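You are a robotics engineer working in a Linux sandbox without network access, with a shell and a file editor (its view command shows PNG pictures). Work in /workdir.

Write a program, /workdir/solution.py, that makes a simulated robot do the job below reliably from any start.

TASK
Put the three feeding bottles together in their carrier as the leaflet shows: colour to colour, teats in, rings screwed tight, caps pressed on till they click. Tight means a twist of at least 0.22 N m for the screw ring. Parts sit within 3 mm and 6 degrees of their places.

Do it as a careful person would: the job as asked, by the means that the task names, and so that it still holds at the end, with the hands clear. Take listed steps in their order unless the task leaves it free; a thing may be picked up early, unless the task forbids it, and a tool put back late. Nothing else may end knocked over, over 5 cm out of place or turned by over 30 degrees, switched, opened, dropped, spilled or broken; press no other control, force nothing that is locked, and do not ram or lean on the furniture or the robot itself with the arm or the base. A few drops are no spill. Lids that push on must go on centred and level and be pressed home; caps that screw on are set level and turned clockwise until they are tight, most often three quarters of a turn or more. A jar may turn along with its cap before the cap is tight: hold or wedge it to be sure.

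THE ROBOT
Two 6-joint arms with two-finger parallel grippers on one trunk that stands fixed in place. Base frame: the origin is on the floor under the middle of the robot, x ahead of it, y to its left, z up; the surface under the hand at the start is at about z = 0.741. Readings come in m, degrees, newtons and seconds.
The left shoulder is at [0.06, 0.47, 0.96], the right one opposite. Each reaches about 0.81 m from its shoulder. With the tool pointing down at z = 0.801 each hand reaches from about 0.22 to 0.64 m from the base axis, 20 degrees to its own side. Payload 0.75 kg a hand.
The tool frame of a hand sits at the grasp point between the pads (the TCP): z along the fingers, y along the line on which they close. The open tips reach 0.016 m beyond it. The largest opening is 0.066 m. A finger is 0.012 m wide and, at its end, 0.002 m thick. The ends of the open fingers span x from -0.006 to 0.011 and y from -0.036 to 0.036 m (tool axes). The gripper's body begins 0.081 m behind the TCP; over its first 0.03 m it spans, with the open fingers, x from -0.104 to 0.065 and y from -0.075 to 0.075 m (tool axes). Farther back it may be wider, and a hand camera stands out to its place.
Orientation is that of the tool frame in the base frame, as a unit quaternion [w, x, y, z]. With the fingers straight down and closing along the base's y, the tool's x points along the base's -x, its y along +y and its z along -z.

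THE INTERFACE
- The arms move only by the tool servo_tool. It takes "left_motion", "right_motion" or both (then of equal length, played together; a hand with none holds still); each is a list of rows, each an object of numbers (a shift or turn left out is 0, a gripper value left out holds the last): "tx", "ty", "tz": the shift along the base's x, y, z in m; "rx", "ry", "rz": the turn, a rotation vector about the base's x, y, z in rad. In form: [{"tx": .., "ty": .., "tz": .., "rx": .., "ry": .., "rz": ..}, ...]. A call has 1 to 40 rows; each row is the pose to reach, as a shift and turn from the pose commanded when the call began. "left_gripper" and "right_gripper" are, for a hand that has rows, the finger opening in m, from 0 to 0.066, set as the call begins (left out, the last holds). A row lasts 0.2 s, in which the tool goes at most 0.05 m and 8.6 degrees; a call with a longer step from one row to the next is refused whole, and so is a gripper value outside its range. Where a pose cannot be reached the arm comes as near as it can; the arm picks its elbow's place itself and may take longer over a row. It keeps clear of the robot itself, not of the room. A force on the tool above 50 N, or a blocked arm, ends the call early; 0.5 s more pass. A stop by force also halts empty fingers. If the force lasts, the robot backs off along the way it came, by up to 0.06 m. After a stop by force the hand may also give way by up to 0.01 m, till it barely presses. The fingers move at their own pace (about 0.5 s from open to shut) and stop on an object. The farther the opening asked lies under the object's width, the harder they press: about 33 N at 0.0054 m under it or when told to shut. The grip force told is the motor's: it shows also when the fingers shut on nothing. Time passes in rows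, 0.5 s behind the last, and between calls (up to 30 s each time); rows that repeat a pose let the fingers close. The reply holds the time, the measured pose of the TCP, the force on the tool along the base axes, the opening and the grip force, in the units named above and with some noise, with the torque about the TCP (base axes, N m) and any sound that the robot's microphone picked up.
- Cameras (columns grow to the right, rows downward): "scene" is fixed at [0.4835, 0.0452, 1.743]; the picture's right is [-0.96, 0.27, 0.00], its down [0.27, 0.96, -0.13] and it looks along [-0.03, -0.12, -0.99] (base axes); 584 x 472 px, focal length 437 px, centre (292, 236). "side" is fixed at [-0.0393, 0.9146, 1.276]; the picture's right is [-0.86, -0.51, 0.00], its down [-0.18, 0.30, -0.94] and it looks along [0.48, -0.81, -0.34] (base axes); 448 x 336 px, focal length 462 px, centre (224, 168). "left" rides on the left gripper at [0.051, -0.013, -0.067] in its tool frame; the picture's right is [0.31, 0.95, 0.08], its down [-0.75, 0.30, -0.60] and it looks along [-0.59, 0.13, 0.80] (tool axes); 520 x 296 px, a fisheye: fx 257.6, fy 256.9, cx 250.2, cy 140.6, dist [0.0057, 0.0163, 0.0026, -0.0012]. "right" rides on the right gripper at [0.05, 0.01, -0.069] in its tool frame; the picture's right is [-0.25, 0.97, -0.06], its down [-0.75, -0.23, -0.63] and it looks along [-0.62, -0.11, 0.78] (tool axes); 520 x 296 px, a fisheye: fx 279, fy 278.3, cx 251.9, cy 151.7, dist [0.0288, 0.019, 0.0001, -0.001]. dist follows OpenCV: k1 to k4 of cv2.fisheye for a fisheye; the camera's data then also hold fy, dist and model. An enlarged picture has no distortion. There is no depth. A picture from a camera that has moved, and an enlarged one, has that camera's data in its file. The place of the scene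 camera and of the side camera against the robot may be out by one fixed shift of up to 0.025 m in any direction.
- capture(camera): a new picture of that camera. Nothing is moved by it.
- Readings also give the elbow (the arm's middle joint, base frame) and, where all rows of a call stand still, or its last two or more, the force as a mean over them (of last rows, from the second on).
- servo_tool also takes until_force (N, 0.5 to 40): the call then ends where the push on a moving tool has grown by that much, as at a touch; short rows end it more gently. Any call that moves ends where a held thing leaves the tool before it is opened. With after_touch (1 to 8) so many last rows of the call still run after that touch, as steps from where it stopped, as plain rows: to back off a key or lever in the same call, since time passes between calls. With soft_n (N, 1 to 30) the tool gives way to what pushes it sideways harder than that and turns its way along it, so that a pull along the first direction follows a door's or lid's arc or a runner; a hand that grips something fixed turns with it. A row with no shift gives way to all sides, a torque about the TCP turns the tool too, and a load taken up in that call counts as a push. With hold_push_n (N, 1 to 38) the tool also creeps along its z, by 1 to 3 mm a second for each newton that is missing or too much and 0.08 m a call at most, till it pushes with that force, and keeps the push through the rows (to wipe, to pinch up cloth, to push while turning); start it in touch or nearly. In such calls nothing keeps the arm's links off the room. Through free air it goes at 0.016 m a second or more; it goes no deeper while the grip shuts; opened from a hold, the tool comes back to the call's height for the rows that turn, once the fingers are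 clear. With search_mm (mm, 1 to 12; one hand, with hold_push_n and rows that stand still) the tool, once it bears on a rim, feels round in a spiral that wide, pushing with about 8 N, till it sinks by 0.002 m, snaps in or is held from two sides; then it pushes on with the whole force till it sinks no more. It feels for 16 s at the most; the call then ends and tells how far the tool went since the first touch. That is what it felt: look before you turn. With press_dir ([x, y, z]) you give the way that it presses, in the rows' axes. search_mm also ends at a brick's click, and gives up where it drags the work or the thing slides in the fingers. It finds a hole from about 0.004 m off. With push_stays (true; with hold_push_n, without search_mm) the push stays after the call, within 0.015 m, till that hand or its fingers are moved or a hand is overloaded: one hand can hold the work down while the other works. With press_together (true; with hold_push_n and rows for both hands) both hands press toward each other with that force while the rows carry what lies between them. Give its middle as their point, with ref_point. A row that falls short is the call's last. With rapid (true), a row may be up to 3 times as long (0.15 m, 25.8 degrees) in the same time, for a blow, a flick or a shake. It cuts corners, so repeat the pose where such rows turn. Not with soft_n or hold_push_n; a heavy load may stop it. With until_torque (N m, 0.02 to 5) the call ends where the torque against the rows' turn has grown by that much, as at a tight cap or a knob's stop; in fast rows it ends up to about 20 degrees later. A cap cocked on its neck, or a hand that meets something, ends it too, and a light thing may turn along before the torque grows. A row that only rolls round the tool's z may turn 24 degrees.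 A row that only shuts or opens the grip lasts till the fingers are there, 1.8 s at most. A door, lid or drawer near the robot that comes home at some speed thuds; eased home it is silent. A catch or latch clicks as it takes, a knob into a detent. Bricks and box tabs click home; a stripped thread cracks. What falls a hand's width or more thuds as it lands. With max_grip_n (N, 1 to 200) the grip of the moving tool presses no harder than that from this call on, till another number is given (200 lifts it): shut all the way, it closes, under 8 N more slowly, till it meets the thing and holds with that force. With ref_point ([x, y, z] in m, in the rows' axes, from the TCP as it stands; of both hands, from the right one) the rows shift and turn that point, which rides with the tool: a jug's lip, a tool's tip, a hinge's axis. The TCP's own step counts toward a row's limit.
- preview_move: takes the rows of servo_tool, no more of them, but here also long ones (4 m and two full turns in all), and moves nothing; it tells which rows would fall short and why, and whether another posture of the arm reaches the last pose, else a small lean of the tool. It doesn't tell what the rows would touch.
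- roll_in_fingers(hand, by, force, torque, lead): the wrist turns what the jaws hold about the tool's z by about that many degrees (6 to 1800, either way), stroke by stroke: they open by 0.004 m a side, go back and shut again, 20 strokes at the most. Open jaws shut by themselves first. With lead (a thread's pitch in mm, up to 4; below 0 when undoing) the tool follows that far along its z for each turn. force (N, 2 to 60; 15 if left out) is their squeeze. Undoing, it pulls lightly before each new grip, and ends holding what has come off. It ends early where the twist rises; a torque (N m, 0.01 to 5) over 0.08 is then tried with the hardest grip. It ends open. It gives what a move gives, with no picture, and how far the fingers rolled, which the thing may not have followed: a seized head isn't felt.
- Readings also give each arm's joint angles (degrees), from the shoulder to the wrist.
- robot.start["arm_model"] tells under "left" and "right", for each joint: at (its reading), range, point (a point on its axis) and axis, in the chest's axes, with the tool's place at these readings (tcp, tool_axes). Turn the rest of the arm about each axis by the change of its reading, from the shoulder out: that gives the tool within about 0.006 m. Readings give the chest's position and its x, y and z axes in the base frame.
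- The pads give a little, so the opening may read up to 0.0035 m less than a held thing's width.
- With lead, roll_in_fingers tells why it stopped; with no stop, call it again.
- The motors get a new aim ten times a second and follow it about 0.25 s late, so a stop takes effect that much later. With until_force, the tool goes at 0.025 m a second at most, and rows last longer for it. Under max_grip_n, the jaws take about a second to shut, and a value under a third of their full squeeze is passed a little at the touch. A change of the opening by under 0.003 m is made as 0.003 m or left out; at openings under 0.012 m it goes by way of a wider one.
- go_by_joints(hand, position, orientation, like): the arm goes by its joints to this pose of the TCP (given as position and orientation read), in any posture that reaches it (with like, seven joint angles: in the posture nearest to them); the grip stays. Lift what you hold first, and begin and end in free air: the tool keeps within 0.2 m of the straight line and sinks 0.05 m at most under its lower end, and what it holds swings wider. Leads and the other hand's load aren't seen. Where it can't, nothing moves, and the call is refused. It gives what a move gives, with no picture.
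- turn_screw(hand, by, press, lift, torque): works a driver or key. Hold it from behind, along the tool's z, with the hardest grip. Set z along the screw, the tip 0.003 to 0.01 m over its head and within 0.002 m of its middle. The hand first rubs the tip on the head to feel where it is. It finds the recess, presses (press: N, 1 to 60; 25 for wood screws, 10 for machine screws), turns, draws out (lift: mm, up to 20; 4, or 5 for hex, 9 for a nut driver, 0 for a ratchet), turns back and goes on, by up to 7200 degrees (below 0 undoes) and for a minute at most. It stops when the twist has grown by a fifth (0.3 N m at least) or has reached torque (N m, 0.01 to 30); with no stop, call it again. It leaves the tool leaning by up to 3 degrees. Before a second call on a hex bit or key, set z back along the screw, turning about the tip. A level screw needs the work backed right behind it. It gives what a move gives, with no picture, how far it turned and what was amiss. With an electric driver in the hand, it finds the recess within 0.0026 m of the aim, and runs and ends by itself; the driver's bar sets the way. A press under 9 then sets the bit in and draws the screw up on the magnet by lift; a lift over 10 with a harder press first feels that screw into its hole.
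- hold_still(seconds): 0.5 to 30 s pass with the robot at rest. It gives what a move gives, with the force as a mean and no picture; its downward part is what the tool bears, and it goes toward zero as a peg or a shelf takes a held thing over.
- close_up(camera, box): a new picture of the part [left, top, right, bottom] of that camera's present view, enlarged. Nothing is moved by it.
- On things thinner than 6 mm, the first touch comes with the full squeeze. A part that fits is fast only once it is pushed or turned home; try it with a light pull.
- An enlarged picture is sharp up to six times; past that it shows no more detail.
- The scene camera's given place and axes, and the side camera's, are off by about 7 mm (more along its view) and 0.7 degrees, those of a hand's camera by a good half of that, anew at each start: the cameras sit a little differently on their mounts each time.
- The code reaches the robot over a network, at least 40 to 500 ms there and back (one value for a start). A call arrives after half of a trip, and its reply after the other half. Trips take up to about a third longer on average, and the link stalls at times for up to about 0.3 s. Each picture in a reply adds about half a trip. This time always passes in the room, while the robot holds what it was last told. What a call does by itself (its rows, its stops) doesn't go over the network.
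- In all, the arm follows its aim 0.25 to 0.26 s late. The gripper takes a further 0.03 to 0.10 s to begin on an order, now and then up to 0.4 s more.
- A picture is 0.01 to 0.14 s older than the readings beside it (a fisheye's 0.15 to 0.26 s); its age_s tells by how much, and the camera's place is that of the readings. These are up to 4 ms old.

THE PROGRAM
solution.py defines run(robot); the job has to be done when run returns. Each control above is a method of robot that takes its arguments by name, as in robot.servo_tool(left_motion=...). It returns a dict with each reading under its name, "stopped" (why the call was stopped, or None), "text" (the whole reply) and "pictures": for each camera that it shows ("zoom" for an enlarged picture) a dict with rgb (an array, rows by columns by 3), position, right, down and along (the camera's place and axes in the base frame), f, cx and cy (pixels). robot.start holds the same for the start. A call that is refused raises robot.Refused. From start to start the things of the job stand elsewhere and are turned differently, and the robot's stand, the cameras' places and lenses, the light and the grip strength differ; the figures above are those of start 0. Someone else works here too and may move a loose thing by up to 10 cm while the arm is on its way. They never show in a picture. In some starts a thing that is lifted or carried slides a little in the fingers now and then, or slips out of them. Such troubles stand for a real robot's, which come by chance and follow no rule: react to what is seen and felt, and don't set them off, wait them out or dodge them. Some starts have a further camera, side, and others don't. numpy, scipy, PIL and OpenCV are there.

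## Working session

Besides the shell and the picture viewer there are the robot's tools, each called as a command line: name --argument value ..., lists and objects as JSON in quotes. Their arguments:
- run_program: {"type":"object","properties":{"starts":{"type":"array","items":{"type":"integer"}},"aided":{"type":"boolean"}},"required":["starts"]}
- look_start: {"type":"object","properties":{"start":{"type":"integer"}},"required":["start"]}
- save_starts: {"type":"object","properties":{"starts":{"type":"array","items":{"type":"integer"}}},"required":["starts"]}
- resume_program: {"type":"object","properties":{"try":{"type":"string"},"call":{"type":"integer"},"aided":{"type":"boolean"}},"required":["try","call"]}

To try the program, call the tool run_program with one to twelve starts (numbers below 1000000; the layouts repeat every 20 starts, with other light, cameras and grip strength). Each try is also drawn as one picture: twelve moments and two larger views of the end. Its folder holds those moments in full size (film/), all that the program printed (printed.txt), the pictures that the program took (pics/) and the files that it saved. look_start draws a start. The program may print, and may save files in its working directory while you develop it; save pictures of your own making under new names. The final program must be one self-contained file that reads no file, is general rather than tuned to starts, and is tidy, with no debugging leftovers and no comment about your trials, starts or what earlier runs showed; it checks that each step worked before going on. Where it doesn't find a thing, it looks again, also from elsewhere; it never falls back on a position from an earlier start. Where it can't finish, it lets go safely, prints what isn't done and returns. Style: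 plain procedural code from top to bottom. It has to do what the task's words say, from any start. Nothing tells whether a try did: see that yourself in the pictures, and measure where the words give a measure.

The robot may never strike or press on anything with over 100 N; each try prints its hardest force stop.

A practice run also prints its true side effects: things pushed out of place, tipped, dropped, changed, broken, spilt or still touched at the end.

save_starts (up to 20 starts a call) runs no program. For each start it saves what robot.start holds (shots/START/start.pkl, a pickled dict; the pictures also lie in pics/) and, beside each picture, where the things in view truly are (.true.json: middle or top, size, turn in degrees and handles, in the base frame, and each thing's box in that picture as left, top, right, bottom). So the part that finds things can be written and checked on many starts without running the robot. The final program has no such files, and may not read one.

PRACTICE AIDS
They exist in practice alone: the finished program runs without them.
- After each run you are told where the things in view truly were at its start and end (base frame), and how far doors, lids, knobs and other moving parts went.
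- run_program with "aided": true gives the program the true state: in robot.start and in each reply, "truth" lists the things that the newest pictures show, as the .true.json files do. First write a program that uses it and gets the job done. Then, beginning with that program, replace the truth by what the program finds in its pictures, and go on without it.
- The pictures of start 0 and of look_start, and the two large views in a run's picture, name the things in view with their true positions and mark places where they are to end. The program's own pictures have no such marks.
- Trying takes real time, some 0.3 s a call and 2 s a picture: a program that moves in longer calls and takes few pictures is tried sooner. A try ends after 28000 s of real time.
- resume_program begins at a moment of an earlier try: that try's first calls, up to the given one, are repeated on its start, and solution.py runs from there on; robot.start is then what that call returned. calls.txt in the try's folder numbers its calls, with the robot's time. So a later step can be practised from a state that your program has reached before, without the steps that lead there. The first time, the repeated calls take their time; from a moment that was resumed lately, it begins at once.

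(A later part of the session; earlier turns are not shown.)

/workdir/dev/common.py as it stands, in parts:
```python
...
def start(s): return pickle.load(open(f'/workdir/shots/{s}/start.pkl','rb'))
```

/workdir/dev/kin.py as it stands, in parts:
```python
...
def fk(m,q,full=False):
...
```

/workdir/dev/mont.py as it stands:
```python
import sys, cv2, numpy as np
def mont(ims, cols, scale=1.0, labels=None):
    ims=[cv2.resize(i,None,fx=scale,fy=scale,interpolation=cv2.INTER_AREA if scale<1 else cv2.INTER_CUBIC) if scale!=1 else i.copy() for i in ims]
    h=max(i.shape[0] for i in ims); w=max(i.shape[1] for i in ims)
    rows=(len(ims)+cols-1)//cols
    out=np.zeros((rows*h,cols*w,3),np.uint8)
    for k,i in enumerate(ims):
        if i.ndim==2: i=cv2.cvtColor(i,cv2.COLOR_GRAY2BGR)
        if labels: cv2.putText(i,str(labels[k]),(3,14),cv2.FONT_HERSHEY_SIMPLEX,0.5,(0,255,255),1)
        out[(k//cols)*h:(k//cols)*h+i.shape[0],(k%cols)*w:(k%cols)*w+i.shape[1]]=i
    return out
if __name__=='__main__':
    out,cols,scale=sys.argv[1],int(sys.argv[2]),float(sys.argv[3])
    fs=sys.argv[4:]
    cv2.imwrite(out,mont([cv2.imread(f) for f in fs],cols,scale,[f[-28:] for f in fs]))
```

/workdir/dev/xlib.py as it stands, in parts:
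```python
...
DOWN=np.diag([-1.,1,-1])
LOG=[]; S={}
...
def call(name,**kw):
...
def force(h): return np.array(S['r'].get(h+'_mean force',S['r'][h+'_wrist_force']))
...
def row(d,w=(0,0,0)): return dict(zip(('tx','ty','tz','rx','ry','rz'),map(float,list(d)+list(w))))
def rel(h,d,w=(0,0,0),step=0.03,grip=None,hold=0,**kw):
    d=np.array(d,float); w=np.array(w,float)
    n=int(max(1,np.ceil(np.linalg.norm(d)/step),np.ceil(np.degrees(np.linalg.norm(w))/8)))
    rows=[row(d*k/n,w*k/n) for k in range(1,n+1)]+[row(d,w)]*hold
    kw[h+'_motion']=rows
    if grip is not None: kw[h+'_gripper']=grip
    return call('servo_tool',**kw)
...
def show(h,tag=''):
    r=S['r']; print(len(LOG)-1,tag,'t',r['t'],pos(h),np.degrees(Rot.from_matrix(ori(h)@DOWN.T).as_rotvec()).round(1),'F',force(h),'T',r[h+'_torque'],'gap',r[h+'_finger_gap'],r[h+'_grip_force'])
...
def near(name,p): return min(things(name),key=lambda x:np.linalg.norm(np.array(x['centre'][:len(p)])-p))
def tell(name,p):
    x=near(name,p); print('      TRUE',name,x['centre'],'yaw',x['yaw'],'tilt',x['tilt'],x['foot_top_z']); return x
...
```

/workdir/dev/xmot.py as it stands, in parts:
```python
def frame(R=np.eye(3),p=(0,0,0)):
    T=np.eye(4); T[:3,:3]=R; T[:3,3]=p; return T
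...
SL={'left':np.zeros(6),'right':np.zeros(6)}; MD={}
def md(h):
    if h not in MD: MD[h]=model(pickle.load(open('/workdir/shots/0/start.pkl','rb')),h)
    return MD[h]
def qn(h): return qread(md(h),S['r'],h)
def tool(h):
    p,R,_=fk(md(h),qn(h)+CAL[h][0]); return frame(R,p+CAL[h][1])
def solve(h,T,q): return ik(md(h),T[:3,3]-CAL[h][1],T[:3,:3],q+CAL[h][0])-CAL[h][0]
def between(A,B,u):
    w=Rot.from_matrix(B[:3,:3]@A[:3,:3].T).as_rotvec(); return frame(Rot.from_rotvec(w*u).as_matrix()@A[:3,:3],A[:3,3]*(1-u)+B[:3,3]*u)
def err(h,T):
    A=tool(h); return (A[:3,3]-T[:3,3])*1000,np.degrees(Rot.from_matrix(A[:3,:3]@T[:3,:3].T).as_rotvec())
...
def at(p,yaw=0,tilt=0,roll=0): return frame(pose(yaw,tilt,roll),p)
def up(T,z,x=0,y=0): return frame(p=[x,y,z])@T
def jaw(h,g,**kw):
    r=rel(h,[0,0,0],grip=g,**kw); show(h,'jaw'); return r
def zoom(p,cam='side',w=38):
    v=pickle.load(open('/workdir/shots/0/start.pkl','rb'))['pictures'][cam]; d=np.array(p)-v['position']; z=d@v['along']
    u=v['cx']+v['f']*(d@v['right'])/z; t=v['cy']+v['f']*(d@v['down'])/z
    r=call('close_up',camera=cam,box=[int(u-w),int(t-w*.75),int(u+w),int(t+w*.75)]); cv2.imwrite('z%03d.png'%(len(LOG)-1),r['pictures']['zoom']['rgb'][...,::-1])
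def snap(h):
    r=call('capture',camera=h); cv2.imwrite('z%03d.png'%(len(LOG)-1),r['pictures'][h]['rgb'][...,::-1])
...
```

```bash
cd /workdir; python3 - <<'EOF'
s=open('dev/xmot.py').read()
i=s.index('def go('); j=s.index('def at(')
new='''W=np.radians([0.12,0.8,0.43,0.07,0.17,0.15]); K=np.array([80,90,90,40,40,15.]); MG=np.radians([0.4,0.35,0.25,0.2,0.2,0.5]); TH=np.radians([0.03,0.12,0.1,0.1,0.1,0.1])
def tau(h):
    p,Rm,J,A,P=fk(md(h),qn(h),True); return -(np.cross(A,p-0.2*Rm[:,2]-P)@force(h)+A@np.array(S['r'][h+'_torque']))
def go(h,*Ts,step=0.03,grip=None,hold=0,last=0.001,**kw):
    q=qn(h); Ts=[tool(h),*Ts]
    Ls=np.cumsum([0]+[max(np.linalg.norm(B[:3,3]-A[:3,3]),Rot.from_matrix(B[:3,:3]@A[:3,:3].T).magnitude()*0.28,1e-6) for A,B in zip(Ts,Ts[1:])])
    rest=[0.]; d=last
    while rest[-1]+d<Ls[-1]: rest.append(rest[-1]+d); d=min(step,d*2.2)
    sl=SL[h].copy(); est=tau(h)/K; p0,R0,_=fk(md(h),q+np.clip(sl*W,est-MG,est+MG)); rows=[]
    for x in rest[::-1]:
        u=np.interp(Ls[-1]-x,Ls,np.arange(len(Ls))); k=min(int(u),len(Ts)-2)
        q2=solve(h,between(Ts[k],Ts[k+1],u-k),q); sl=np.clip(sl+(q2-q)/TH,-1,1); q=q2
        p,R,_=fk(md(h),q+sl*W); rows.append(row(p-p0,Rot.from_matrix(R@R0.T).as_rotvec()))
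    kw[h+'_motion']=rows+rows[-1:]*hold
    if grip is not None: kw[h+'_gripper']=grip
    r=call('servo_tool',**kw); SL[h]=sl
    e=err(h,Ts[-1]); print(len(LOG)-1,h,'t',r['t'],tool(h)[:3,3],'err',e[0].round(1),e[1].round(1),'F',force(h).round(1),'T',r[h+'_torque'],'gap',r[h+'_finger_gap'],r[h+'_grip_force'])
    return r
def state(h,tag):
    r=S['r']; T=tool(h); print(len(LOG)-1,tag,'t',r['t'],T[:3,3],np.degrees(Rot.from_matrix(T[:3,:3]@DOWN.T).as_rotvec()).round(1),'F',force(h).round(1),'T',r[h+'_torque'],'gap',r[h+'_finger_gap'],r[h+'_grip_force'])
'''
open('dev/xmot.py','w').write(s[:i]+new+s[j:].replace("show(h,'jaw')","state(h,'jaw')"))
EOF
cat > dev/e6.py <<'EOF'
s=0.229/0.24
def gp(p,yaw,tilt,g=(0.002,0,0.009)): return at(p,yaw,tilt)@frame(p=-np.array(g))
def down(h,T,zs=(0.04,0.015,0),**kw):
    for z in zs: go(h,up(T,z),step=0.007,**kw)
def tru(name,p):
    x=tell(name,p); return np.array(x['centre']),x['yaw']
def main(robot):
    h='left'; b=np.array([0.336,-0.115,0.795]); top=0.8415
    T=gp([b[0],b[1],top+0.035*s],-60,25)
    go(h,up(T,0.04),step=0.02); down(h,T,(0.02,0.01)); c,_=tru('bottle teat',b[:2])
    d=(b-c)[:2]+(tool(h)[:2,3]-T[:2,3]); T=up(T,0,*(d*1.25))
    down(h,T,(0.003,)); tru('bottle teat',b[:2]); snap(h)
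    go(h,up(T,-0.005),step=0.003); tru('bottle teat',b[:2])
    jaw(h,0.03); go(h,up(tool(h),0.05),step=0.015); tru('bottle teat',b[:2]); b,_=tru('feeding bottle',b[:2]); zoom(T[:3,3]-[0,0,.03])
    go(h,at([0.22,0.3,1.0]))
    print('RING'); h='right'
    T=gp([0.416,-0.263,0.745+0.009],-20,0,(0,0,0.009))
    go(h,up(T,0.1),grip=0.066); down(h,T)
    jaw(h,0.0); tru('screw ring',T[:2,3])
    T2=gp([b[0],b[1],top+0.009],100,0,(0,0,0.009))
    go(h,up(T,0.16),up(T2,0.06),step=0.03); T=T2
    down(h,T,(0.03,0.012,0.005)); snap(h); tru('screw ring',b[:2]); zoom(T[:3,3])
    rel(h,[0,0,0],hold=8,hold_push_n=6); state(h,'push'); tru('screw ring',b[:2])
    snap(h); zoom(T[:3,3]); tru('bottle teat',b[:2]); tru('feeding bottle',b[:2]); tru('bottle carrier',b[:2])
EOF
cat dev/kin.py dev/xlib.py dev/xmot.py dev/e6.py > solution.py
```

```text
(no output)
```

resume_program --try "006_start0" --call 41 --aided true

```text
start 0: the program ran to its end; ended at 121 s after 24 calls; force stops 0; side effects: feed ring pink is still touched; picture: runs/011_start0/film.png
truly, at the start (base frame, m): bottle carrier middle [0.491, -0.104, 0.758], turned 100.0 degrees; feeding bottle middle [0.442, 0.231, 0.791], turned -113.0 degrees; bottle teat middle [0.444, 0.133, 0.765], turned -44.0 degrees; feeding bottle middle [0.611, 0.227, 0.791], turned 16.0 degrees; bottle teat middle [0.539, 0.132, 0.765], turned -121.0 degrees; feeding bottle middle [0.531, 0.218, 0.791], turned -9.0 degrees; bottle teat middle [0.61, 0.152, 0.765], turned 26.0 degrees; screw ring middle [0.416, -0.263, 0.755], turned 132.0 degrees; teat cap middle [0.459, -0.381, 0.763], turned 7.0 degrees; screw ring middle [0.577, -0.342, 0.755], turned -103.0 degrees; teat cap middle [0.565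, -0.402, 0.763], turned 146.0 degrees; screw ring middle [0.485, -0.295, 0.755], turned 117.0 degrees; teat cap middle [0.391, -0.347, 0.763], turned 66.0 degrees; ring drying tray middle [0.488, -0.348, 0.747], turned -107.0 degrees; bottle drying tray middle [0.524, 0.169, 0.747], turned -87.0 degrees; leaflet middle [0.794, -0.117, 0.874], turned -92.0 degrees
truly, at the end (base frame, m): bottle carrier middle [0.336, -0.041, 0.758], turned 90.0 degrees; feeding bottle middle [0.337, -0.115, 0.795], turned -90.0 degrees; bottle teat middle [0.337, -0.115, 0.855], turned -60.0 degrees; feeding bottle middle [0.612, 0.226, 0.791], turned 16.0 degrees; bottle teat middle [0.541, 0.13, 0.765], turned -120.0 degrees; feeding bottle middle [0.532, 0.217, 0.791], turned -9.0 degrees; bottle teat middle [0.612, 0.151, 0.765], turned 27.0 degrees; screw ring middle [0.337, -0.115, 0.849], turned -108.0 degrees; teat cap middle [0.459, -0.381, 0.763], turned 7.0 degrees; screw ring middle [0.577, -0.342, 0.755], turned -103.0 degrees; teat cap middle [0.565, -0.402, 0.763], turned 146.0 degrees; screw ring middle [0.485, -0.295, 0.755], turned 117.0 degrees; teat cap middle [0.391, -0.347, 0.763], turned 66.0 degrees; ring drying tray middle [0.488, -0.348, 0.747], turned -107.0 degrees; bottle drying tray middle [0.526, 0.167, 0.747], turned -86.0 degrees
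rr [ 0.6 -0.6  1.8] [-0.3 -0.4  0. ] F [-4.4  9.7  1.9] T [0.07, 0.1, 0.06] gap 0.0076 12.6
      TRUE bottle teat [0.337, -0.117, 0.855] yaw -60.0 tilt 0 [0.835, 0.876]
7 jaw t 85.4 [ 0.3382 -0.1193  0.8784] [-12.9 -23.1 -59.3] F [-3.9  9.5  0.7] T [0.13, 0.04, 0.0] gap 0.0297 0.1
8 left t 87.7 [ 0.3382 -0.122   0.9356] err [ 0.1 -2.7  7.2] [-0.4 -0.3 -0.3] F [-2.7  6.9 -2.8] T [-0.1, -0.07, -0.02] gap 0.0297 0.1
      TRUE bottle teat [0.337, -0.116, 0.855] yaw -60.0 tilt 0 [0.835, 0.875]
      TRUE feeding bottle [0.336, -0.115, 0.795] yaw -90.0 tilt 0 [0.749, 0.841]
10 left t 92.9 [0.2203 0.3005 1.0115] err [ 0.3  0.5 11.5] [-0.1 -1.2  0.2] F [ 3.  -4.3  0.5] T [-0.08, -0.12, 0.02] gap 0.0297 0.0
RING
11 right t 95.8 [ 0.4146 -0.2646  0.8576] err [-1.4 -1.6 -5.4] [-0.5  0.4  0.3] F [-5.4 -3.4  0.3] T [-0.03, 0.01, 0.03] gap 0.0657 0.1
12 right t 98.6 [ 0.4152 -0.264   0.8041] err [-0.8 -1.   1.1] [-0.3  0.2 -0.7] F [1.2 1.  2.8] T [-0.03, 0.13, 0.03] gap 0.0657 0.0
13 right t 100.8 [ 0.4149 -0.2632  0.7765] err [-1.1 -0.2 -1.5] [ 0.1 -0.1  0.5] F [ 0.2 -0.9  2.7] T [-0.06, 0.18, 0.02] gap 0.0657 0.1
14 right t 102.5 [ 0.4163 -0.2623  0.7638] err [0.3 0.7 0.8] [ 0.1 -0.1  0.1] F [-3.5 -1.4  2.6] T [-0.05, 0.15, -0.01] gap 0.0657 0.1
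15 jaw t 104.3 [ 0.4168 -0.2621  0.7638] [  0.2   0.  -20.1] F [-3.8 -2.4  2.7] T [0.12, -0.1, -0.05] gap 0.0475 32.8
      TRUE screw ring [0.417, -0.262, 0.755] yaw 132.0 tilt 0 [0.745, 0.765]
16 right t 111.1 [ 0.3394 -0.1146  0.9171] err [ 3.4  0.4 -2.4] [-0.5  2.1 -0.1] F [-4.3 -5.3 -1.2] T [0.09, -0.06, -0.01] gap 0.0475 33.1
17 right t 113.1 [ 0.3352 -0.1153  0.8903] err [-0.8 -0.3  0.8] [0.2 0.3 0.3] F [0.4 0.8 3.3] T [-0.06, 0.1, -0.04] gap 0.0475 32.7
18 right t 115.0 [ 0.3356 -0.1155  0.8703] err [-0.4 -0.5 -1.2] [-0.2 -0.2  0.1] F [0.7 0.9 2.2] T [-0.08, 0.13, -0.01] gap 0.0475 33.1
19 right t 116.5 [ 0.336  -0.1147  0.8651] err [0.  0.3 0.6] [-0.1 -0.1 -0. ] F [0.5 1.5 2.9] T [-0.14, 0.05, 0.04] gap 0.0475 32.8
      TRUE screw ring [0.336, -0.115, 0.856] yaw -108.0 tilt 1 [0.846, 0.867]
22 push t 120.0 [ 0.3367 -0.1146  0.857 ] [ -0.   -0.1 100.1] F [0.4 0.7 7.8] T [0.1, 0.13, -0.03] gap 0.0475 33.3
      TRUE screw ring [0.337, -0.115, 0.849] yaw -108.0 tilt 0 [0.838, 0.859]
      TRUE bottle teat [0.337, -0.115, 0.855] yaw -60.0 tilt 0 [0.835, 0.876]
      TRUE feeding bottle [0.337, -0.115, 0.795] yaw -90.0 tilt 0 [0.749, 0.841]
      TRUE bottle carrier [0.336, -0.041, 0.758] yaw 90.0 tilt 0 [0.741, 0.775]
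```

```bash
cd /workdir; R=$(ls -d runs/* | tail -1); echo $R; cat $R/printed.txt; python3 dev/mont.py v/a.png 3 1 $R/z*.png
```

```text
runs/011_start0
1 left t 77.3 [ 0.3375 -0.1124  0.9177] err [ 2.5  0.9 -6.2] [0.7 0.1 0.2] F [-5.9 12.5 -1.3] T [-0.14, 0.0, -0.01] gap 0.0073 11.9
2 left t 78.9 [ 0.3349 -0.1138  0.9034] err [-0.1 -0.5 -0.5] [ 0.5 -0.  -0.2] F [  5.2 -12.5  -0.1] T [0.11, 0.08, 0.01] gap 0.0073 11.2
3 left t 80.6 [ 0.3348 -0.1124  0.8905] err [-0.2  0.9 -3.4] [ 0.2  0.2 -0.1] F [  6.  -13.6  -1.1] T [0.13, -0.01, 0.02] gap 0.0073 11.1
      TRUE bottle teat [0.334, -0.11, 0.865] yaw -60.0 tilt 3 [0.844, 0.887]
4 left t 82.0 [ 0.3366 -0.1169  0.8863] err [-0.7  1.6 -0.6] [-0.1  0.2  0.4] F [-5.  11.6 -0.8] T [-0.16, 0.0, -0.03] gap 0.0073 11.9
      TRUE bottle teat [0.335, -0.115, 0.861] yaw -59.0 tilt 3 [0.84, 0.882]
6 left t 84.1 [ 0.3379 -0.119   0.8807] err [ 0.6 -0.6  1.8] [-0.3 -0.4  0. ] F [-4.4  9.7  1.9] T [0.07, 0.1, 0.06] gap 0.0076 12.6
      TRUE bottle teat [0.337, -0.117, 0.855] yaw -60.0 tilt 0 [0.835, 0.876]
7 jaw t 85.4 [ 0.3382 -0.1193  0.8784] [-12.9 -23.1 -59.3] F [-3.9  9.5  0.7] T [0.13, 0.04, 0.0] gap 0.0297 0.1
8 left t 87.7 [ 0.3382 -0.122   0.9356] err [ 0.1 -2.7  7.2] [-0.4 -0.3 -0.3] F [-2.7  6.9 -2.8] T [-0.1, -0.07, -0.02] gap 0.0297 0.1
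      TRUE bottle teat [0.337, -0.116, 0.855] yaw -60.0 tilt 0 [0.835, 0.875]
      TRUE feeding bottle [0.336, -0.115, 0.795] yaw -90.0 tilt 0 [0.749, 0.841]
10 left t 92.9 [0.2203 0.3005 1.0115] err [ 0.3  0.5 11.5] [-0.1 -1.2  0.2] F [ 3.  -4.3  0.5] T [-0.08, -0.12, 0.02] gap 0.0297 0.0
RING
11 right t 95.8 [ 0.4146 -0.2646  0.8576] err [-1.4 -1.6 -5.4] [-0.5  0.4  0.3] F [-5.4 -3.4  0.3] T [-0.03, 0.01, 0.03] gap 0.0657 0.1
12 right t 98.6 [ 0.4152 -0.264   0.8041] err [-0.8 -1.   1.1] [-0.3  0.2 -0.7] F [1.2 1.  2.8] T [-0.03, 0.13, 0.03] gap 0.0657 0.0
13 right t 100.8 [ 0.4149 -0.2632  0.7765] err [-1.1 -0.2 -1.5] [ 0.1 -0.1  0.5] F [ 0.2 -0.9  2.7] T [-0.06, 0.18, 0.02] gap 0.0657 0.1
14 right t 102.5 [ 0.4163 -0.2623  0.7638] err [0.3 0.7 0.8] [ 0.1 -0.1  0.1] F [-3.5 -1.4  2.6] T [-0.05, 0.15, -0.01] gap 0.0657 0.1
15 jaw t 104.3 [ 0.4168 -0.2621  0.7638] [  0.2   0.  -20.1] F [-3.8 -2.4  2.7] T [0.12, -0.1, -0.05] gap 0.0475 32.8
      TRUE screw ring [0.417, -0.262, 0.755] yaw 132.0 tilt 0 [0.745, 0.765]
16 right t 111.1 [ 0.3394 -0.1146  0.9171] err [ 3.4  0.4 -2.4] [-0.5  2.1 -0.1] F [-4.3 -5.3 -1.2] T [0.09, -0.06, -0.01] gap 0.0475 33.1
17 right t 113.1 [ 0.3352 -0.1153  0.8903] err [-0.8 -0.3  0.8] [0.2 0.3 0.3] F [0.4 0.8 3.3] T [-0.06, 0.1, -0.04] gap 0.0475 32.7
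18 right t 115.0 [ 0.3356 -0.1155  0.8703] err [-0.4 -0.5 -1.2] [-0.2 -0.2  0.1] F [0.7 0.9 2.2] T [-0.08, 0.13, -0.01] gap 0.0475 33.1
19 right t 116.5 [ 0.336  -0.1147  0.8651] err [0.  0.3 0.6] [-0.1 -0.1 -0. ] F [0.5 1.5 2.9] T [-0.14, 0.05, 0.04] gap 0.0475 32.8
      TRUE screw ring [0.336, -0.115, 0.856] yaw -108.0 tilt 1 [0.846, 0.867]
22 push t 120.0 [ 0.3367 -0.1146  0.857 ] [ -0.   -0.1 100.1] F [0.4 0.7 7.8] T [0.1, 0.13, -0.03] gap 0.0475 33.3
      TRUE screw ring [0.337, -0.115, 0.849] yaw -108.0 tilt 0 [0.838, 0.859]
      TRUE bottle teat [0.337, -0.115, 0.855] yaw -60.0 tilt 0 [0.835, 0.876]
      TRUE feeding bottle [0.337, -0.115, 0.795] yaw -90.0 tilt 0 [0.749, 0.841]
      TRUE bottle carrier [0.336, -0.041, 0.758] yaw 90.0 tilt 0 [0.741, 0.775]
```

View /workdir/v/a.png

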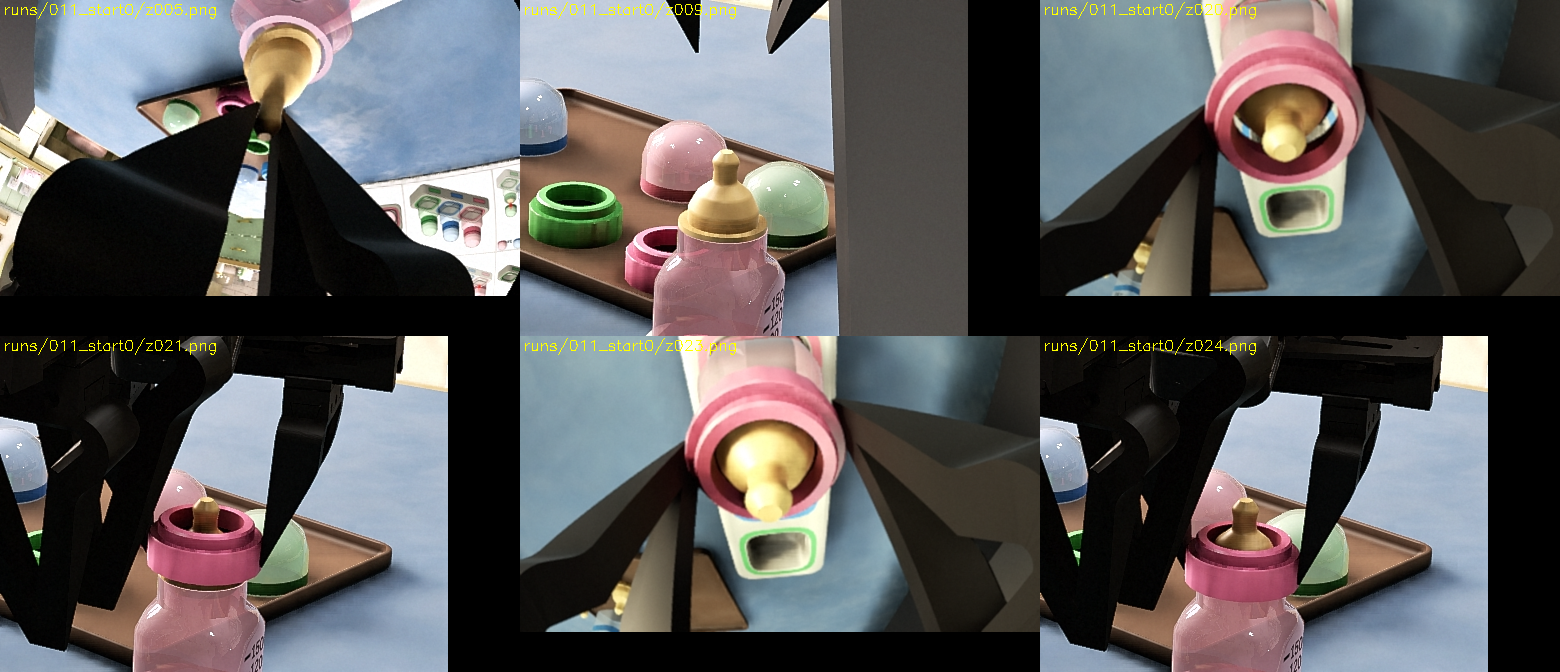

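```bash
cd /workdir; cat > dev/e7.py <<'EOF'
def short(b):
    print('      ',[(n[-5:],x['centre'],x['yaw'],x['tilt']) for n in('screw ring','feeding bottle','bottle carrier') for x in[near(n,b)]])
def main(robot):
    h='right'; b=np.array([0.336,-0.115])
    print([l for l in robot.start['text'].split('\n') if 'allow' in l])
    for k in range(7):
        rel(h,[0,0,0],[0,0,-np.radians(30)],hold_push_n=6,until_torque=0.4); state(h,'turn'); short(b)
    for k in range(2):
        jaw(h,0.062); T=tool(h); c=near('screw ring',b)['centre']
        go(h,at([c[0],c[1],c[2]+0.008],-10),at([c[0],c[1],c[2]+0.008],100)); jaw(h,0); short(b)
        for k in range(7):
            r=rel(h,[0,0,0],[0,0,-np.radians(30)],hold_push_n=6,until_torque=0.4); state(h,'turn'); short(b)
            if r['stopped'] or abs(r['right_torque'][2])>0.5: call('hold_still',seconds=1); state(h,'hold'); zoom(T[:3,3]); return
EOF
cat dev/kin.py dev/xlib.py dev/xmot.py dev/e7.py > solution.py
```

```text
(no output)
```

resume_program --try "011_start0" --call 63 --aided true

```text
start 0: the program ran to its end; ended at 178 s after 27 calls; force stops 0; side effects: feed ring pink is still touched; picture: runs/012_start0/film.png
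truly, at the start (base frame, m): bottle carrier middle [0.491, -0.104, 0.758], turned 100.0 degrees; feeding bottle middle [0.442, 0.231, 0.791], turned -113.0 degrees; bottle teat middle [0.444, 0.133, 0.765], turned -44.0 degrees; feeding bottle middle [0.611, 0.227, 0.791], turned 16.0 degrees; bottle teat middle [0.539, 0.132, 0.765], turned -121.0 degrees; feeding bottle middle [0.531, 0.218, 0.791], turned -9.0 degrees; bottle teat middle [0.61, 0.152, 0.765], turned 26.0 degrees; screw ring middle [0.416, -0.263, 0.755], turned 132.0 degrees; teat cap middle [0.459, -0.381, 0.763], turned 7.0 degrees; screw ring middle [0.577, -0.342, 0.755], turned -103.0 degrees; teat cap middle [0.565, -0.402, 0.763], turned 146.0 degrees; screw ring middle [0.485, -0.295, 0.755], turned 117.0 degrees; teat cap middle [0.391, -0.347, 0.763], turned 66.0 degrees; ring drying tray middle [0.488, -0.348, 0.747], turned -107.0 degrees; bottle drying tray middle [0.524, 0.169, 0.747], turned -87.0 degrees; leaflet middle [0.794, -0.117, 0.874], turned -92.0 degrees
truly, at the end (base frame, m): bottle carrier middle [0.336, -0.04, 0.758], turned 90.0 degrees; feeding bottle middle [0.338, -0.114, 0.796], turned -91.0 degrees; bottle teat middle [0.34, -0.111, 0.857], turned -58.0 degrees; feeding bottle middle [0.612, 0.226, 0.791], turned 16.0 degrees; bottle teat middle [0.541, 0.13, 0.765], turned -120.0 degrees; feeding bottle middle [0.532, 0.217, 0.791], turned -9.0 degrees; bottle teat middle [0.612, 0.151, 0.765], turned 27.0 degrees; screw ring middle [0.34, -0.112, 0.845], turned -11.0 degrees; teat cap middle [0.459, -0.381, 0.763], turned 7.0 degrees; screw ring middle [0.577, -0.342, 0.755], turned -103.0 degrees; teat cap middle [0.565, -0.402, 0.763], turned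 146.0 degrees; screw ring middle [0.485, -0.295, 0.755], turned 117.0 degrees; teat cap middle [0.391, -0.347, 0.763], turned 66.0 degrees; ring drying tray middle [0.488, -0.348, 0.747], turned -107.0 degrees; bottle drying tray middle [0.526, 0.167, 0.747], turned -86.0 degrees; leaflet middle [0.794, -0.117, 0.874], turned -92.0 degrees
7] T [-0.05, -0.33, 0.1] gap 0.0472 32.1
       [(' ring', [0.34, -0.113, 0.846], -164.0, 3), ('ottle', [0.338, -0.114, 0.796], -91.0, 3), ('rrier', [0.336, -0.04, 0.758], 90.0, 0)]
18 jaw t 156.1 [ 0.3382 -0.1127  0.8498] [  -3.    -0.2 -110. ] F [0.8 0.7 3.6] T [-0.06, 0.1, 0.0] gap 0.062 0.0
19 right t 164.6 [ 0.3356 -0.1149  0.8539] err [-1.4  0.1  0.9] [-2.1  0.7  0.1] F [ 3.5  4.5 -1.5] T [-0.13, 0.05, -0.01] gap 0.062 0.0
20 jaw t 166.4 [ 0.3357 -0.1149  0.8539] [ -0.9   2.4 100. ] F [ 1.7  2.5 -0.4] T [0.05, -0.02, -0.01] gap 0.0469 32.8
       [(' ring', [0.335, -0.115, 0.846], -162.0, 1), ('ottle', [0.336, -0.115, 0.795], -90.0, 1), ('rrier', [0.336, -0.04, 0.758], 90.0, 0)]
21 turn t 168.0 [ 0.3353 -0.1128  0.8539] [-1.4  1.4 70.5] F [-1.7 -1.8  8.3] T [-0.15, 0.39, 0.06] gap 0.0469 33.1
       [(' ring', [0.335, -0.113, 0.846], 169.0, 2), ('ottle', [0.336, -0.114, 0.796], -91.0, 2), ('rrier', [0.336, -0.04, 0.758], 90.0, 0)]
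22 turn t 169.7 [ 0.3351 -0.1117  0.854 ] [-1.7  1.  40.5] F [-2.9 -3.5  6.7] T [0.29, 0.19, 0.01] gap 0.0469 32.6
       [(' ring', [0.335, -0.112, 0.846], 139.0, 3), ('ottle', [0.336, -0.114, 0.796], -91.0, 2), ('rrier', [0.336, -0.04, 0.758], 90.0, 0)]
23 turn t 171.3 [ 0.3354 -0.1112  0.8535] [-1.8  0.6 10.8] F [-3.3 -4.7  7.9] T [0.22, 0.02, 0.08] gap 0.0469 32.6
       [(' ring', [0.335, -0.111, 0.846], 109.0, 3), ('ottle', [0.336, -0.113, 0.796], -91.0, 3), ('rrier', [0.336, -0.04, 0.758], 90.0, 0)]
24 turn t 172.9 [ 0.3369 -0.11    0.8535] [ -2.1   0.5 -19.4] F [-2.3 -1.4  7. ] T [0.4, -0.12, 0.05] gap 0.0469 32.5
       [(' ring', [0.337, -0.11, 0.845], 79.0, 3), ('ottle', [0.337, -0.113, 0.796], -91.0, 3), ('rrier', [0.336, -0.04, 0.758], 90.0, 0)]
25 turn t 174.8 [ 0.3383 -0.11    0.8532] [ -2.    0.3 -49.4] F [-1.5 -0.2  7.5] T [0.32, -0.14, 0.01] gap 0.0469 32.3
       [(' ring', [0.338, -0.11, 0.845], 49.0, 3), ('ottle', [0.337, -0.113, 0.796], -91.0, 3), ('rrier', [0.336, -0.04, 0.758], 90.0, 0)]
26 turn t 176.4 [ 0.3395 -0.1111  0.8529] [ -2.2   0.2 -79.4] F [-1.6 -2.3  7.9] T [0.27, -0.36, 0.05] gap 0.0469 32.8
       [(' ring', [0.339, -0.111, 0.845], 19.0, 3), ('ottle', [0.338, -0.113, 0.796], -91.0, 3), ('rrier', [0.336, -0.04, 0.758], 90.0, 0)]
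27 turn t 178.1 [ 0.3405 -0.112   0.8527] [  -2.4   -0.1 -109.8] F [ 1.7 -0.1  6.8] T [0.02, -0.15, -0.01] gap 0.0469 32.5
       [(' ring', [0.34, -0.112, 0.845], -11.0, 3), ('ottle', [0.338, -0.114, 0.796], -91.0, 3), ('rrier', [0.336, -0.04, 0.758], 90.0, 0)]
```

```bash
cd /workdir; tail -4 runs/011_start0/calls.txt; R=$(ls -d runs/* | tail -1); echo $R; cat $R/printed.txt
```

```text
62 117.2 s close_up
63 120.0 s servo_tool
64 120.3 s capture
65 120.9 s close_up
runs/012_start0
["right joints allow a turn about the tool's z of: [220.0, -130.0]"]
1 turn t 121.7 [ 0.3361 -0.1142  0.8572] [-0.7 -0.5 70.2] F [-1.9 -1.2  9.6] T [0.27, 0.34, 0.0] gap 0.0475 32.6
       [(' ring', [0.336, -0.114, 0.849], -137.0, 1), ('ottle', [0.336, -0.115, 0.795], -91.0, 1), ('rrier', [0.336, -0.041, 0.758], 90.0, 0)]
2 turn t 123.3 [ 0.3349 -0.114   0.8572] [-1.2 -0.5 40.7] F [-3.4 -3.3  5.7] T [0.31, -0.03, 0.04] gap 0.0475 33.3
       [(' ring', [0.335, -0.114, 0.849], -167.0, 1), ('ottle', [0.336, -0.115, 0.795], -92.0, 1), ('rrier', [0.336, -0.041, 0.758], 90.0, 0)]
3 turn t 125.0 [ 0.3351 -0.1126  0.8571] [-1.9 -0.7 10.3] F [-3.  -2.1  7.5] T [0.5, 0.03, 0.07] gap 0.0475 32.8
       [(' ring', [0.335, -0.113, 0.849], 163.0, 2), ('ottle', [0.336, -0.114, 0.796], -92.0, 2), ('rrier', [0.336, -0.041, 0.758], 90.0, 0)]
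4 turn t 126.6 [ 0.3355 -0.1121  0.8569] [ -2.1  -0.9 -19.5] F [-2.  -2.4  8.2] T [0.39, -0.06, 0.04] gap 0.0475 33.0
       [(' ring', [0.335, -0.112, 0.848], 133.0, 2), ('ottle', [0.336, -0.114, 0.796], -92.0, 2), ('rrier', [0.336, -0.041, 0.758], 90.0, 0)]
5 turn t 128.3 [ 0.3369 -0.1124  0.8566] [ -2.4  -0.8 -49.3] F [-1.6 -1.4  6.1] T [0.44, -0.36, 0.1] gap 0.0475 33.1
       [(' ring', [0.337, -0.112, 0.848], 103.0, 2), ('ottle', [0.336, -0.114, 0.796], -92.0, 2), ('rrier', [0.336, -0.041, 0.758], 90.0, 0)]
6 turn t 130.0 [ 0.3379 -0.1135  0.8562] [ -2.8  -0.7 -79.7] F [-1.2 -2.5  7.5] T [0.27, -0.4, 0.05] gap 0.0475 32.9
       [(' ring', [0.337, -0.113, 0.848], 73.0, 2), ('ottle', [0.337, -0.114, 0.795], -92.0, 1), ('rrier', [0.336, -0.041, 0.758], 90.0, 0)]
7 turn t 131.7 [ 0.3379 -0.1151  0.8556] [  -3.7   -0.6 -109.4] F [-1.5 -1.9  8.1] T [-0.14, -0.16, 0.07] gap 0.0475 33.2
       [(' ring', [0.338, -0.115, 0.847], 43.0, 1), ('ottle', [0.337, -0.115, 0.795], -92.0, 1), ('rrier', [0.336, -0.041, 0.758], 90.0, 0)]
8 jaw t 132.9 [ 0.3373 -0.1162  0.8523] [  -4.1   -0.7 -109.9] F [0.6 0.8 3.4] T [-0.13, 0.1, -0.02] gap 0.0624 0.1
9 right t 141.3 [ 0.335  -0.1157  0.8543] err [-1.  -0.7 -0.7] [-2.   0.7 -0.4] F [ 3.   3.2 -0.8] T [-0.09, 0.11, -0.04] gap 0.0624 0.1
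10 jaw t 143.1 [ 0.3351 -0.116   0.8544] [-0.8  2.4 99.8] F [ 1.2  1.4 -0. ] T [0.18, -0.17, 0.04] gap 0.0475 33.0
       [(' ring', [0.335, -0.116, 0.847], 45.0, 1), ('ottle', [0.335, -0.116, 0.795], -90.0, 1), ('rrier', [0.336, -0.041, 0.758], 90.0, 0)]
11 turn t 144.8 [ 0.3352 -0.113   0.8543] [-1.2  1.1 70.3] F [-1.7 -2.8  9.5] T [-0.11, 0.34, 0.06] gap 0.0472 32.6
       [(' ring', [0.335, -0.113, 0.847], 16.0, 2), ('ottle', [0.336, -0.114, 0.796], -91.0, 2), ('rrier', [0.336, -0.04, 0.758], 90.0, 0)]
12 turn t 146.4 [ 0.335  -0.1117  0.8542] [-1.7  0.9 40.2] F [-4.3 -4.2  4.3] T [0.38, 0.14, 0.02] gap 0.0472 32.3
       [(' ring', [0.335, -0.112, 0.847], -14.0, 3), ('ottle', [0.336, -0.114, 0.796], -91.0, 2), ('rrier', [0.336, -0.04, 0.758], 90.0, 0)]
13 turn t 148.2 [ 0.3356 -0.1107  0.854 ] [-2.   0.4 10.3] F [-2.7 -3.9  7.3] T [0.36, 0.02, 0.05] gap 0.0472 32.9
       [(' ring', [0.336, -0.111, 0.847], -44.0, 3), ('ottle', [0.337, -0.113, 0.796], -91.0, 3), ('rrier', [0.336, -0.04, 0.758], 90.0, 0)]
14 turn t 149.9 [ 0.337  -0.1099  0.8538] [ -2.1   0.  -19.5] F [-3.4 -2.7  9.3] T [0.4, -0.19, 0.04] gap 0.0472 32.1
       [(' ring', [0.337, -0.11, 0.847], -74.0, 3), ('ottle', [0.337, -0.113, 0.796], -91.0, 3), ('rrier', [0.336, -0.04, 0.758], 90.0, 0)]
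15 turn t 151.6 [ 0.3374 -0.11    0.8535] [ -2.2   0.  -49.4] F [-1.3 -2.8  6.4] T [0.4, -0.37, 0.09] gap 0.0472 31.8
       [(' ring', [0.338, -0.11, 0.847], -104.0, 3), ('ottle', [0.337, -0.113, 0.796], -91.0, 3), ('rrier', [0.336, -0.04, 0.758], 90.0, 0)]
16 turn t 153.2 [ 0.3395 -0.1112  0.8533] [ -2.3   0.  -79.7] F [1.7 2.  9.4] T [-0.14, -0.09, 0.08] gap 0.0472 31.8
       [(' ring', [0.339, -0.112, 0.847], -134.0, 3), ('ottle', [0.338, -0.114, 0.796], -91.0, 3), ('rrier', [0.336, -0.04, 0.758], 90.0, 0)]
17 turn t 154.8 [ 0.3404 -0.1121  0.853 ] [  -2.4   -0.1 -109.5] F [ 0.  -1.   8.7] T [-0.05, -0.33, 0.1] gap 0.0472 32.1
       [(' ring', [0.34, -0.113, 0.846], -164.0, 3), ('ottle', [0.338, -0.114, 0.796], -91.0, 3), ('rrier', [0.336, -0.04, 0.758], 90.0, 0)]
18 jaw t 156.1 [ 0.3382 -0.1127  0.8498] [  -3.    -0.2 -110. ] F [0.8 0.7 3.6] T [-0.06, 0.1, 0.0] gap 0.062 0.0
19 right t 164.6 [ 0.3356 -0.1149  0.8539] err [-1.4  0.1  0.9] [-2.1  0.7  0.1] F [ 3.5  4.5 -1.5] T [-0.13, 0.05, -0.01] gap 0.062 0.0
20 jaw t 166.4 [ 0.3357 -0.1149  0.8539] [ -0.9   2.4 100. ] F [ 1.7  2.5 -0.4] T [0.05, -0.02, -0.01] gap 0.0469 32.8
       [(' ring', [0.335, -0.115, 0.846], -162.0, 1), ('ottle', [0.336, -0.115, 0.795], -90.0, 1), ('rrier', [0.336, -0.04, 0.758], 90.0, 0)]
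21 turn t 168.0 [ 0.3353 -0.1128  0.8539] [-1.4  1.4 70.5] F [-1.7 -1.8  8.3] T [-0.15, 0.39, 0.06] gap 0.0469 33.1
       [(' ring', [0.335, -0.113, 0.846], 169.0, 2), ('ottle', [0.336, -0.114, 0.796], -91.0, 2), ('rrier', [0.336, -0.04, 0.758], 90.0, 0)]
22 turn t 169.7 [ 0.3351 -0.1117  0.854 ] [-1.7  1.  40.5] F [-2.9 -3.5  6.7] T [0.29, 0.19, 0.01] gap 0.0469 32.6
       [(' ring', [0.335, -0.112, 0.846], 139.0, 3), ('ottle', [0.336, -0.114, 0.796], -91.0, 2), ('rrier', [0.336, -0.04, 0.758], 90.0, 0)]
23 turn t 171.3 [ 0.3354 -0.1112  0.8535] [-1.8  0.6 10.8] F [-3.3 -4.7  7.9] T [0.22, 0.02, 0.08] gap 0.0469 32.6
       [(' ring', [0.335, -0.111, 0.846], 109.0, 3), ('ottle', [0.336, -0.113, 0.796], -91.0, 3), ('rrier', [0.336, -0.04, 0.758], 90.0, 0)]
24 turn t 172.9 [ 0.3369 -0.11    0.8535] [ -2.1   0.5 -19.4] F [-2.3 -1.4  7. ] T [0.4, -0.12, 0.05] gap 0.0469 32.5
       [(' ring', [0.337, -0.11, 0.845], 79.0, 3), ('ottle', [0.337, -0.113, 0.796], -91.0, 3), ('rrier', [0.336, -0.04, 0.758], 90.0, 0)]
25 turn t 174.8 [ 0.3383 -0.11    0.8532] [ -2.    0.3 -49.4] F [-1.5 -0.2  7.5] T [0.32, -0.14, 0.01] gap 0.0469 32.3
       [(' ring', [0.338, -0.11, 0.845], 49.0, 3), ('ottle', [0.337, -0.113, 0.796], -91.0, 3), ('rrier', [0.336, -0.04, 0.758], 90.0, 0)]
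26 turn t 176.4 [ 0.3395 -0.1111  0.8529] [ -2.2   0.2 -79.4] F [-1.6 -2.3  7.9] T [0.27, -0.36, 0.05] gap 0.0469 32.8
       [(' ring', [0.339, -0.111, 0.845], 19.0, 3), ('ottle', [0.338, -0.113, 0.796], -91.0, 3), ('rrier', [0.336, -0.04, 0.758], 90.0, 0)]
27 turn t 178.1 [ 0.3405 -0.112   0.8527] [  -2.4   -0.1 -109.8] F [ 1.7 -0.1  6.8] T [0.02, -0.15, -0.01] gap 0.0469 32.5
       [(' ring', [0.34, -0.112, 0.845], -11.0, 3), ('ottle', [0.338, -0.114, 0.796], -91.0, 3), ('rrier', [0.336, -0.04, 0.758], 90.0, 0)]
```

```bash
cd /workdir; cat > dev/e7.py <<'EOF'
def short(b):
    print('      ',[(n[-5:],x['centre'],x['yaw'],x['tilt']) for n in('screw ring','feeding bottle','bottle carrier') for x in[near(n,b)]])
def main(robot):
    h='right'; b=np.array([0.336,-0.115])
    for k in range(3):
        r=call('roll_in_fingers',hand=h,by=1800,force=25,torque=0.35,lead=2.4); state(h,'roll'); short(b); print({k:v for k,v in r.items() if not k.startswith(('left','right','truth','text','chest'))})
        if r['stopped'] or 'twist' in r['text']: break
    zoom(tool(h)[:3,3])
EOF
cat dev/kin.py dev/xlib.py dev/xmot.py dev/e7.py > solution.py
```

```text
(no output)
```

resume_program --try "011_start0" --call 63 --aided true

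```text
start 0: the program ran to its end; ended at 251 s after 3 calls; force stops 0; side effects: feed teat0 is still touched; picture: runs/013_start0/film.png
truly, at the start (base frame, m): bottle carrier middle [0.491, -0.104, 0.758], turned 100.0 degrees; feeding bottle middle [0.442, 0.231, 0.791], turned -113.0 degrees; bottle teat middle [0.444, 0.133, 0.765], turned -44.0 degrees; feeding bottle middle [0.611, 0.227, 0.791], turned 16.0 degrees; bottle teat middle [0.539, 0.132, 0.765], turned -121.0 degrees; feeding bottle middle [0.531, 0.218, 0.791], turned -9.0 degrees; bottle teat middle [0.61, 0.152, 0.765], turned 26.0 degrees; screw ring middle [0.416, -0.263, 0.755], turned 132.0 degrees; teat cap middle [0.459, -0.381, 0.763], turned 7.0 degrees; screw ring middle [0.577, -0.342, 0.755], turned -103.0 degrees; teat cap middle [0.565, -0.402, 0.763], turned 146.0 degrees; screw ring middle [0.485, -0.295, 0.755], turned 117.0 degrees; teat cap middle [0.391, -0.347, 0.763], turned 66.0 degrees; ring drying tray middle [0.488, -0.348, 0.747], turned -107.0 degrees; bottle drying tray middle [0.524, 0.169, 0.747], turned -87.0 degrees; leaflet middle [0.794, -0.117, 0.874], turned -92.0 degrees
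truly, at the end (base frame, m): bottle carrier middle [0.407, -0.105, 0.758], turned 5.0 degrees; feeding bottle middle [0.334, -0.112, 0.795], turned -176.0 degrees; bottle teat middle [0.335, -0.112, 0.855], turned -145.0 degrees; feeding bottle middle [0.625, 0.236, 0.791], turned 21.0 degrees; bottle teat middle [0.562, 0.136, 0.765], turned -116.0 degrees; feeding bottle middle [0.546, 0.221, 0.791], turned -4.0 degrees; bottle teat middle [0.631, 0.162, 0.765], turned 31.0 degrees; screw ring middle [0.334, -0.111, 0.842], turned 98.0 degrees; teat cap middle [0.459, -0.381, 0.763], turned 7.0 degrees; screw ring middle [0.577, -0.342, 0.755], turned -103.0 degrees; teat cap middle [0.565, -0.402, 0.763], turned 146.0 degrees; screw ring middle [0.485, -0.295, 0.755], turned 117.0 degrees; teat cap middle [0.391, -0.347, 0.763], turned 66.0 degrees; ring drying tray middle [0.488, -0.348, 0.747], turned -107.0 degrees; bottle drying tray middle [0.544, 0.171, 0.747], turned -81.0 degrees
   >> ['fingers rolled: 531.0', 'strokes: 5']
1 roll t 187.9 [ 0.337  -0.1126  0.86  ] [ -0.6   1.1 -98.9] F [0.3 0.7 1.9] T [0.02, -0.08, -0.01] gap 0.066 0.0
       [(' ring', [0.336, -0.115, 0.844], 88.0, 0), ('ottle', [0.336, -0.115, 0.795], -92.0, 0), ('rrier', [0.336, -0.04, 0.758], 90.0, 0)]
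{'stopped': None, 't': 187.9, 'fingers rolled': 531.0, 'strokes': 5, 'pictures': {}}
   stopped: the grip shut on nothing
   >> ['fingers rolled: 360.0', 'strokes: 3', 'stopped: the grip shut on nothing']
2 roll t 250.7 [ 0.3361 -0.1055  0.8719] [ 1.1 -0.1 82.9] F [0.3 1.1 4. ] T [-0.12, 0.1, 0.02] gap 0.0155 22.0
       [(' ring', [0.334, -0.111, 0.842], 98.0, 0), ('ottle', [0.334, -0.112, 0.795], -176.0, 0), ('rrier', [0.407, -0.105, 0.758], 5.0, 0)]
{'stopped': 'the grip shut on nothing', 't': 250.7, 'fingers rolled': 360.0, 'strokes': 3, 'pictures': {}}
```

```bash
cd /workdir; tail -1 runs/012_start0/calls.txt; cat > dev/e7.py <<'EOF'
def short(b):
    print('      ',[(n[-5:],x['centre'],x['yaw'],x['tilt']) for n in('screw ring','feeding bottle','bottle carrier') for x in[near(n,b)]])
def main(robot):
    h='right'; b=np.array([0.336,-0.115])
    jaw(h,0.062); T=tool(h); c=near('screw ring',b)['centre']
    go(h,at([c[0],c[1],c[2]+0.008],-10),at([c[0],c[1],c[2]+0.014],100)); go(h,at([c[0],c[1],c[2]+0.007],100)); jaw(h,0); short(b)
    for a in [30]*3+[8]*14:
        r=rel(h,[0,0,0],[0,0,-np.radians(a)],hold=2,hold_push_n=15); state(h,'turn'); short(b)
        if r['stopped'] or abs(r['right_torque'][2])>0.5: break
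    call('hold_still',seconds=1); state(h,'hold');  call('hold_still',seconds=1); state(h,'hold'); print(S['r']['text'][:500])
    jaw(h,0.062); short(b); go(h,up(tool(h),0.06),step=0.015); zoom(T[:3,3]); short(b)
    print('\n'*30+' '*2000)
EOF
cat dev/kin.py dev/xlib.py dev/xmot.py dev/e7.py > solution.py
```

```text
90 178.1 s servo_tool
```

resume_program --try "012_start0" --call 90 --aided true

```text
start 0: the program ran to its end; ended at 221 s after 23 calls; force stops 0; side effects: none; picture: runs/014_start0/film.png
truly, at the start (base frame, m): bottle carrier middle [0.491, -0.104, 0.758], turned 100.0 degrees; feeding bottle middle [0.442, 0.231, 0.791], turned -113.0 degrees; bottle teat middle [0.444, 0.133, 0.765], turned -44.0 degrees; feeding bottle middle [0.611, 0.227, 0.791], turned 16.0 degrees; bottle teat middle [0.539, 0.132, 0.765], turned -121.0 degrees; feeding bottle middle [0.531, 0.218, 0.791], turned -9.0 degrees; bottle teat middle [0.61, 0.152, 0.765], turned 26.0 degrees; screw ring middle [0.416, -0.263, 0.755], turned 132.0 degrees; teat cap middle [0.459, -0.381, 0.763], turned 7.0 degrees; screw ring middle [0.577, -0.342, 0.755], turned -103.0 degrees; teat cap middle [0.565, -0.402, 0.763], turned 146.0 degrees; screw ring middle [0.485, -0.295, 0.755], turned 117.0 degrees; teat cap middle [0.391, -0.347, 0.763], turned 66.0 degrees; ring drying tray middle [0.488, -0.348, 0.747], turned -107.0 degrees; bottle drying tray middle [0.524, 0.169, 0.747], turned -87.0 degrees; leaflet middle [0.794, -0.117, 0.874], turned -92.0 degrees
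truly, at the end (base frame, m): bottle carrier middle [0.337, -0.04, 0.758], turned 90.0 degrees; feeding bottle middle [0.337, -0.115, 0.795], turned -92.0 degrees; bottle teat middle [0.337, -0.115, 0.855], turned -57.0 degrees; feeding bottle middle [0.612, 0.226, 0.791], turned 16.0 degrees; bottle teat middle [0.541, 0.13, 0.765], turned -120.0 degrees; feeding bottle middle [0.532, 0.217, 0.791], turned -9.0 degrees; bottle teat middle [0.612, 0.151, 0.765], turned 27.0 degrees; screw ring middle [0.337, -0.115, 0.842], turned -178.0 degrees; teat cap middle [0.459, -0.381, 0.763], turned 7.0 degrees; screw ring middle [0.577, -0.342, 0.755], turned -103.0 degrees; teat cap middle [0.565, -0.402, 0.763], turned 146.0 degrees; screw ring middle [0.485, -0.295, 0.755], turned 117.0 degrees; teat cap middle [0.391, -0.347, 0.763], turned 66.0 degrees; ring drying tray middle [0.488, -0.348, 0.747], turned -107.0 degrees; bottle drying tray middle [0.526, 0.167, 0.747], turned -86.0 degrees
-2.6 -4.   4.8] T [-0.12, 0.04, 0.02] gap 0.062 0.1
       [(' ring', [0.337, -0.115, 0.842], -178.0, 0), ('ottle', [0.337, -0.115, 0.795], -92.0, 0), ('rrier', [0.337, -0.04, 0.758], 90.0, 0)]
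22 right t 220.6 [ 0.3398 -0.1111  0.9015] err [2.7 4.8 6.1] [ 0.9 -0.5 -0.3] F [ 0.4  0.4 -3.7] T [0.07, -0.13, 0.03] gap 0.062 0.2
       [(' ring', [0.337, -0.115, 0.842], -178.0, 0), ('ottle', [0.337, -0.115, 0.795], -92.0, 0), ('rrier', [0.337, -0.04, 0.758], 90.0, 0)]
```

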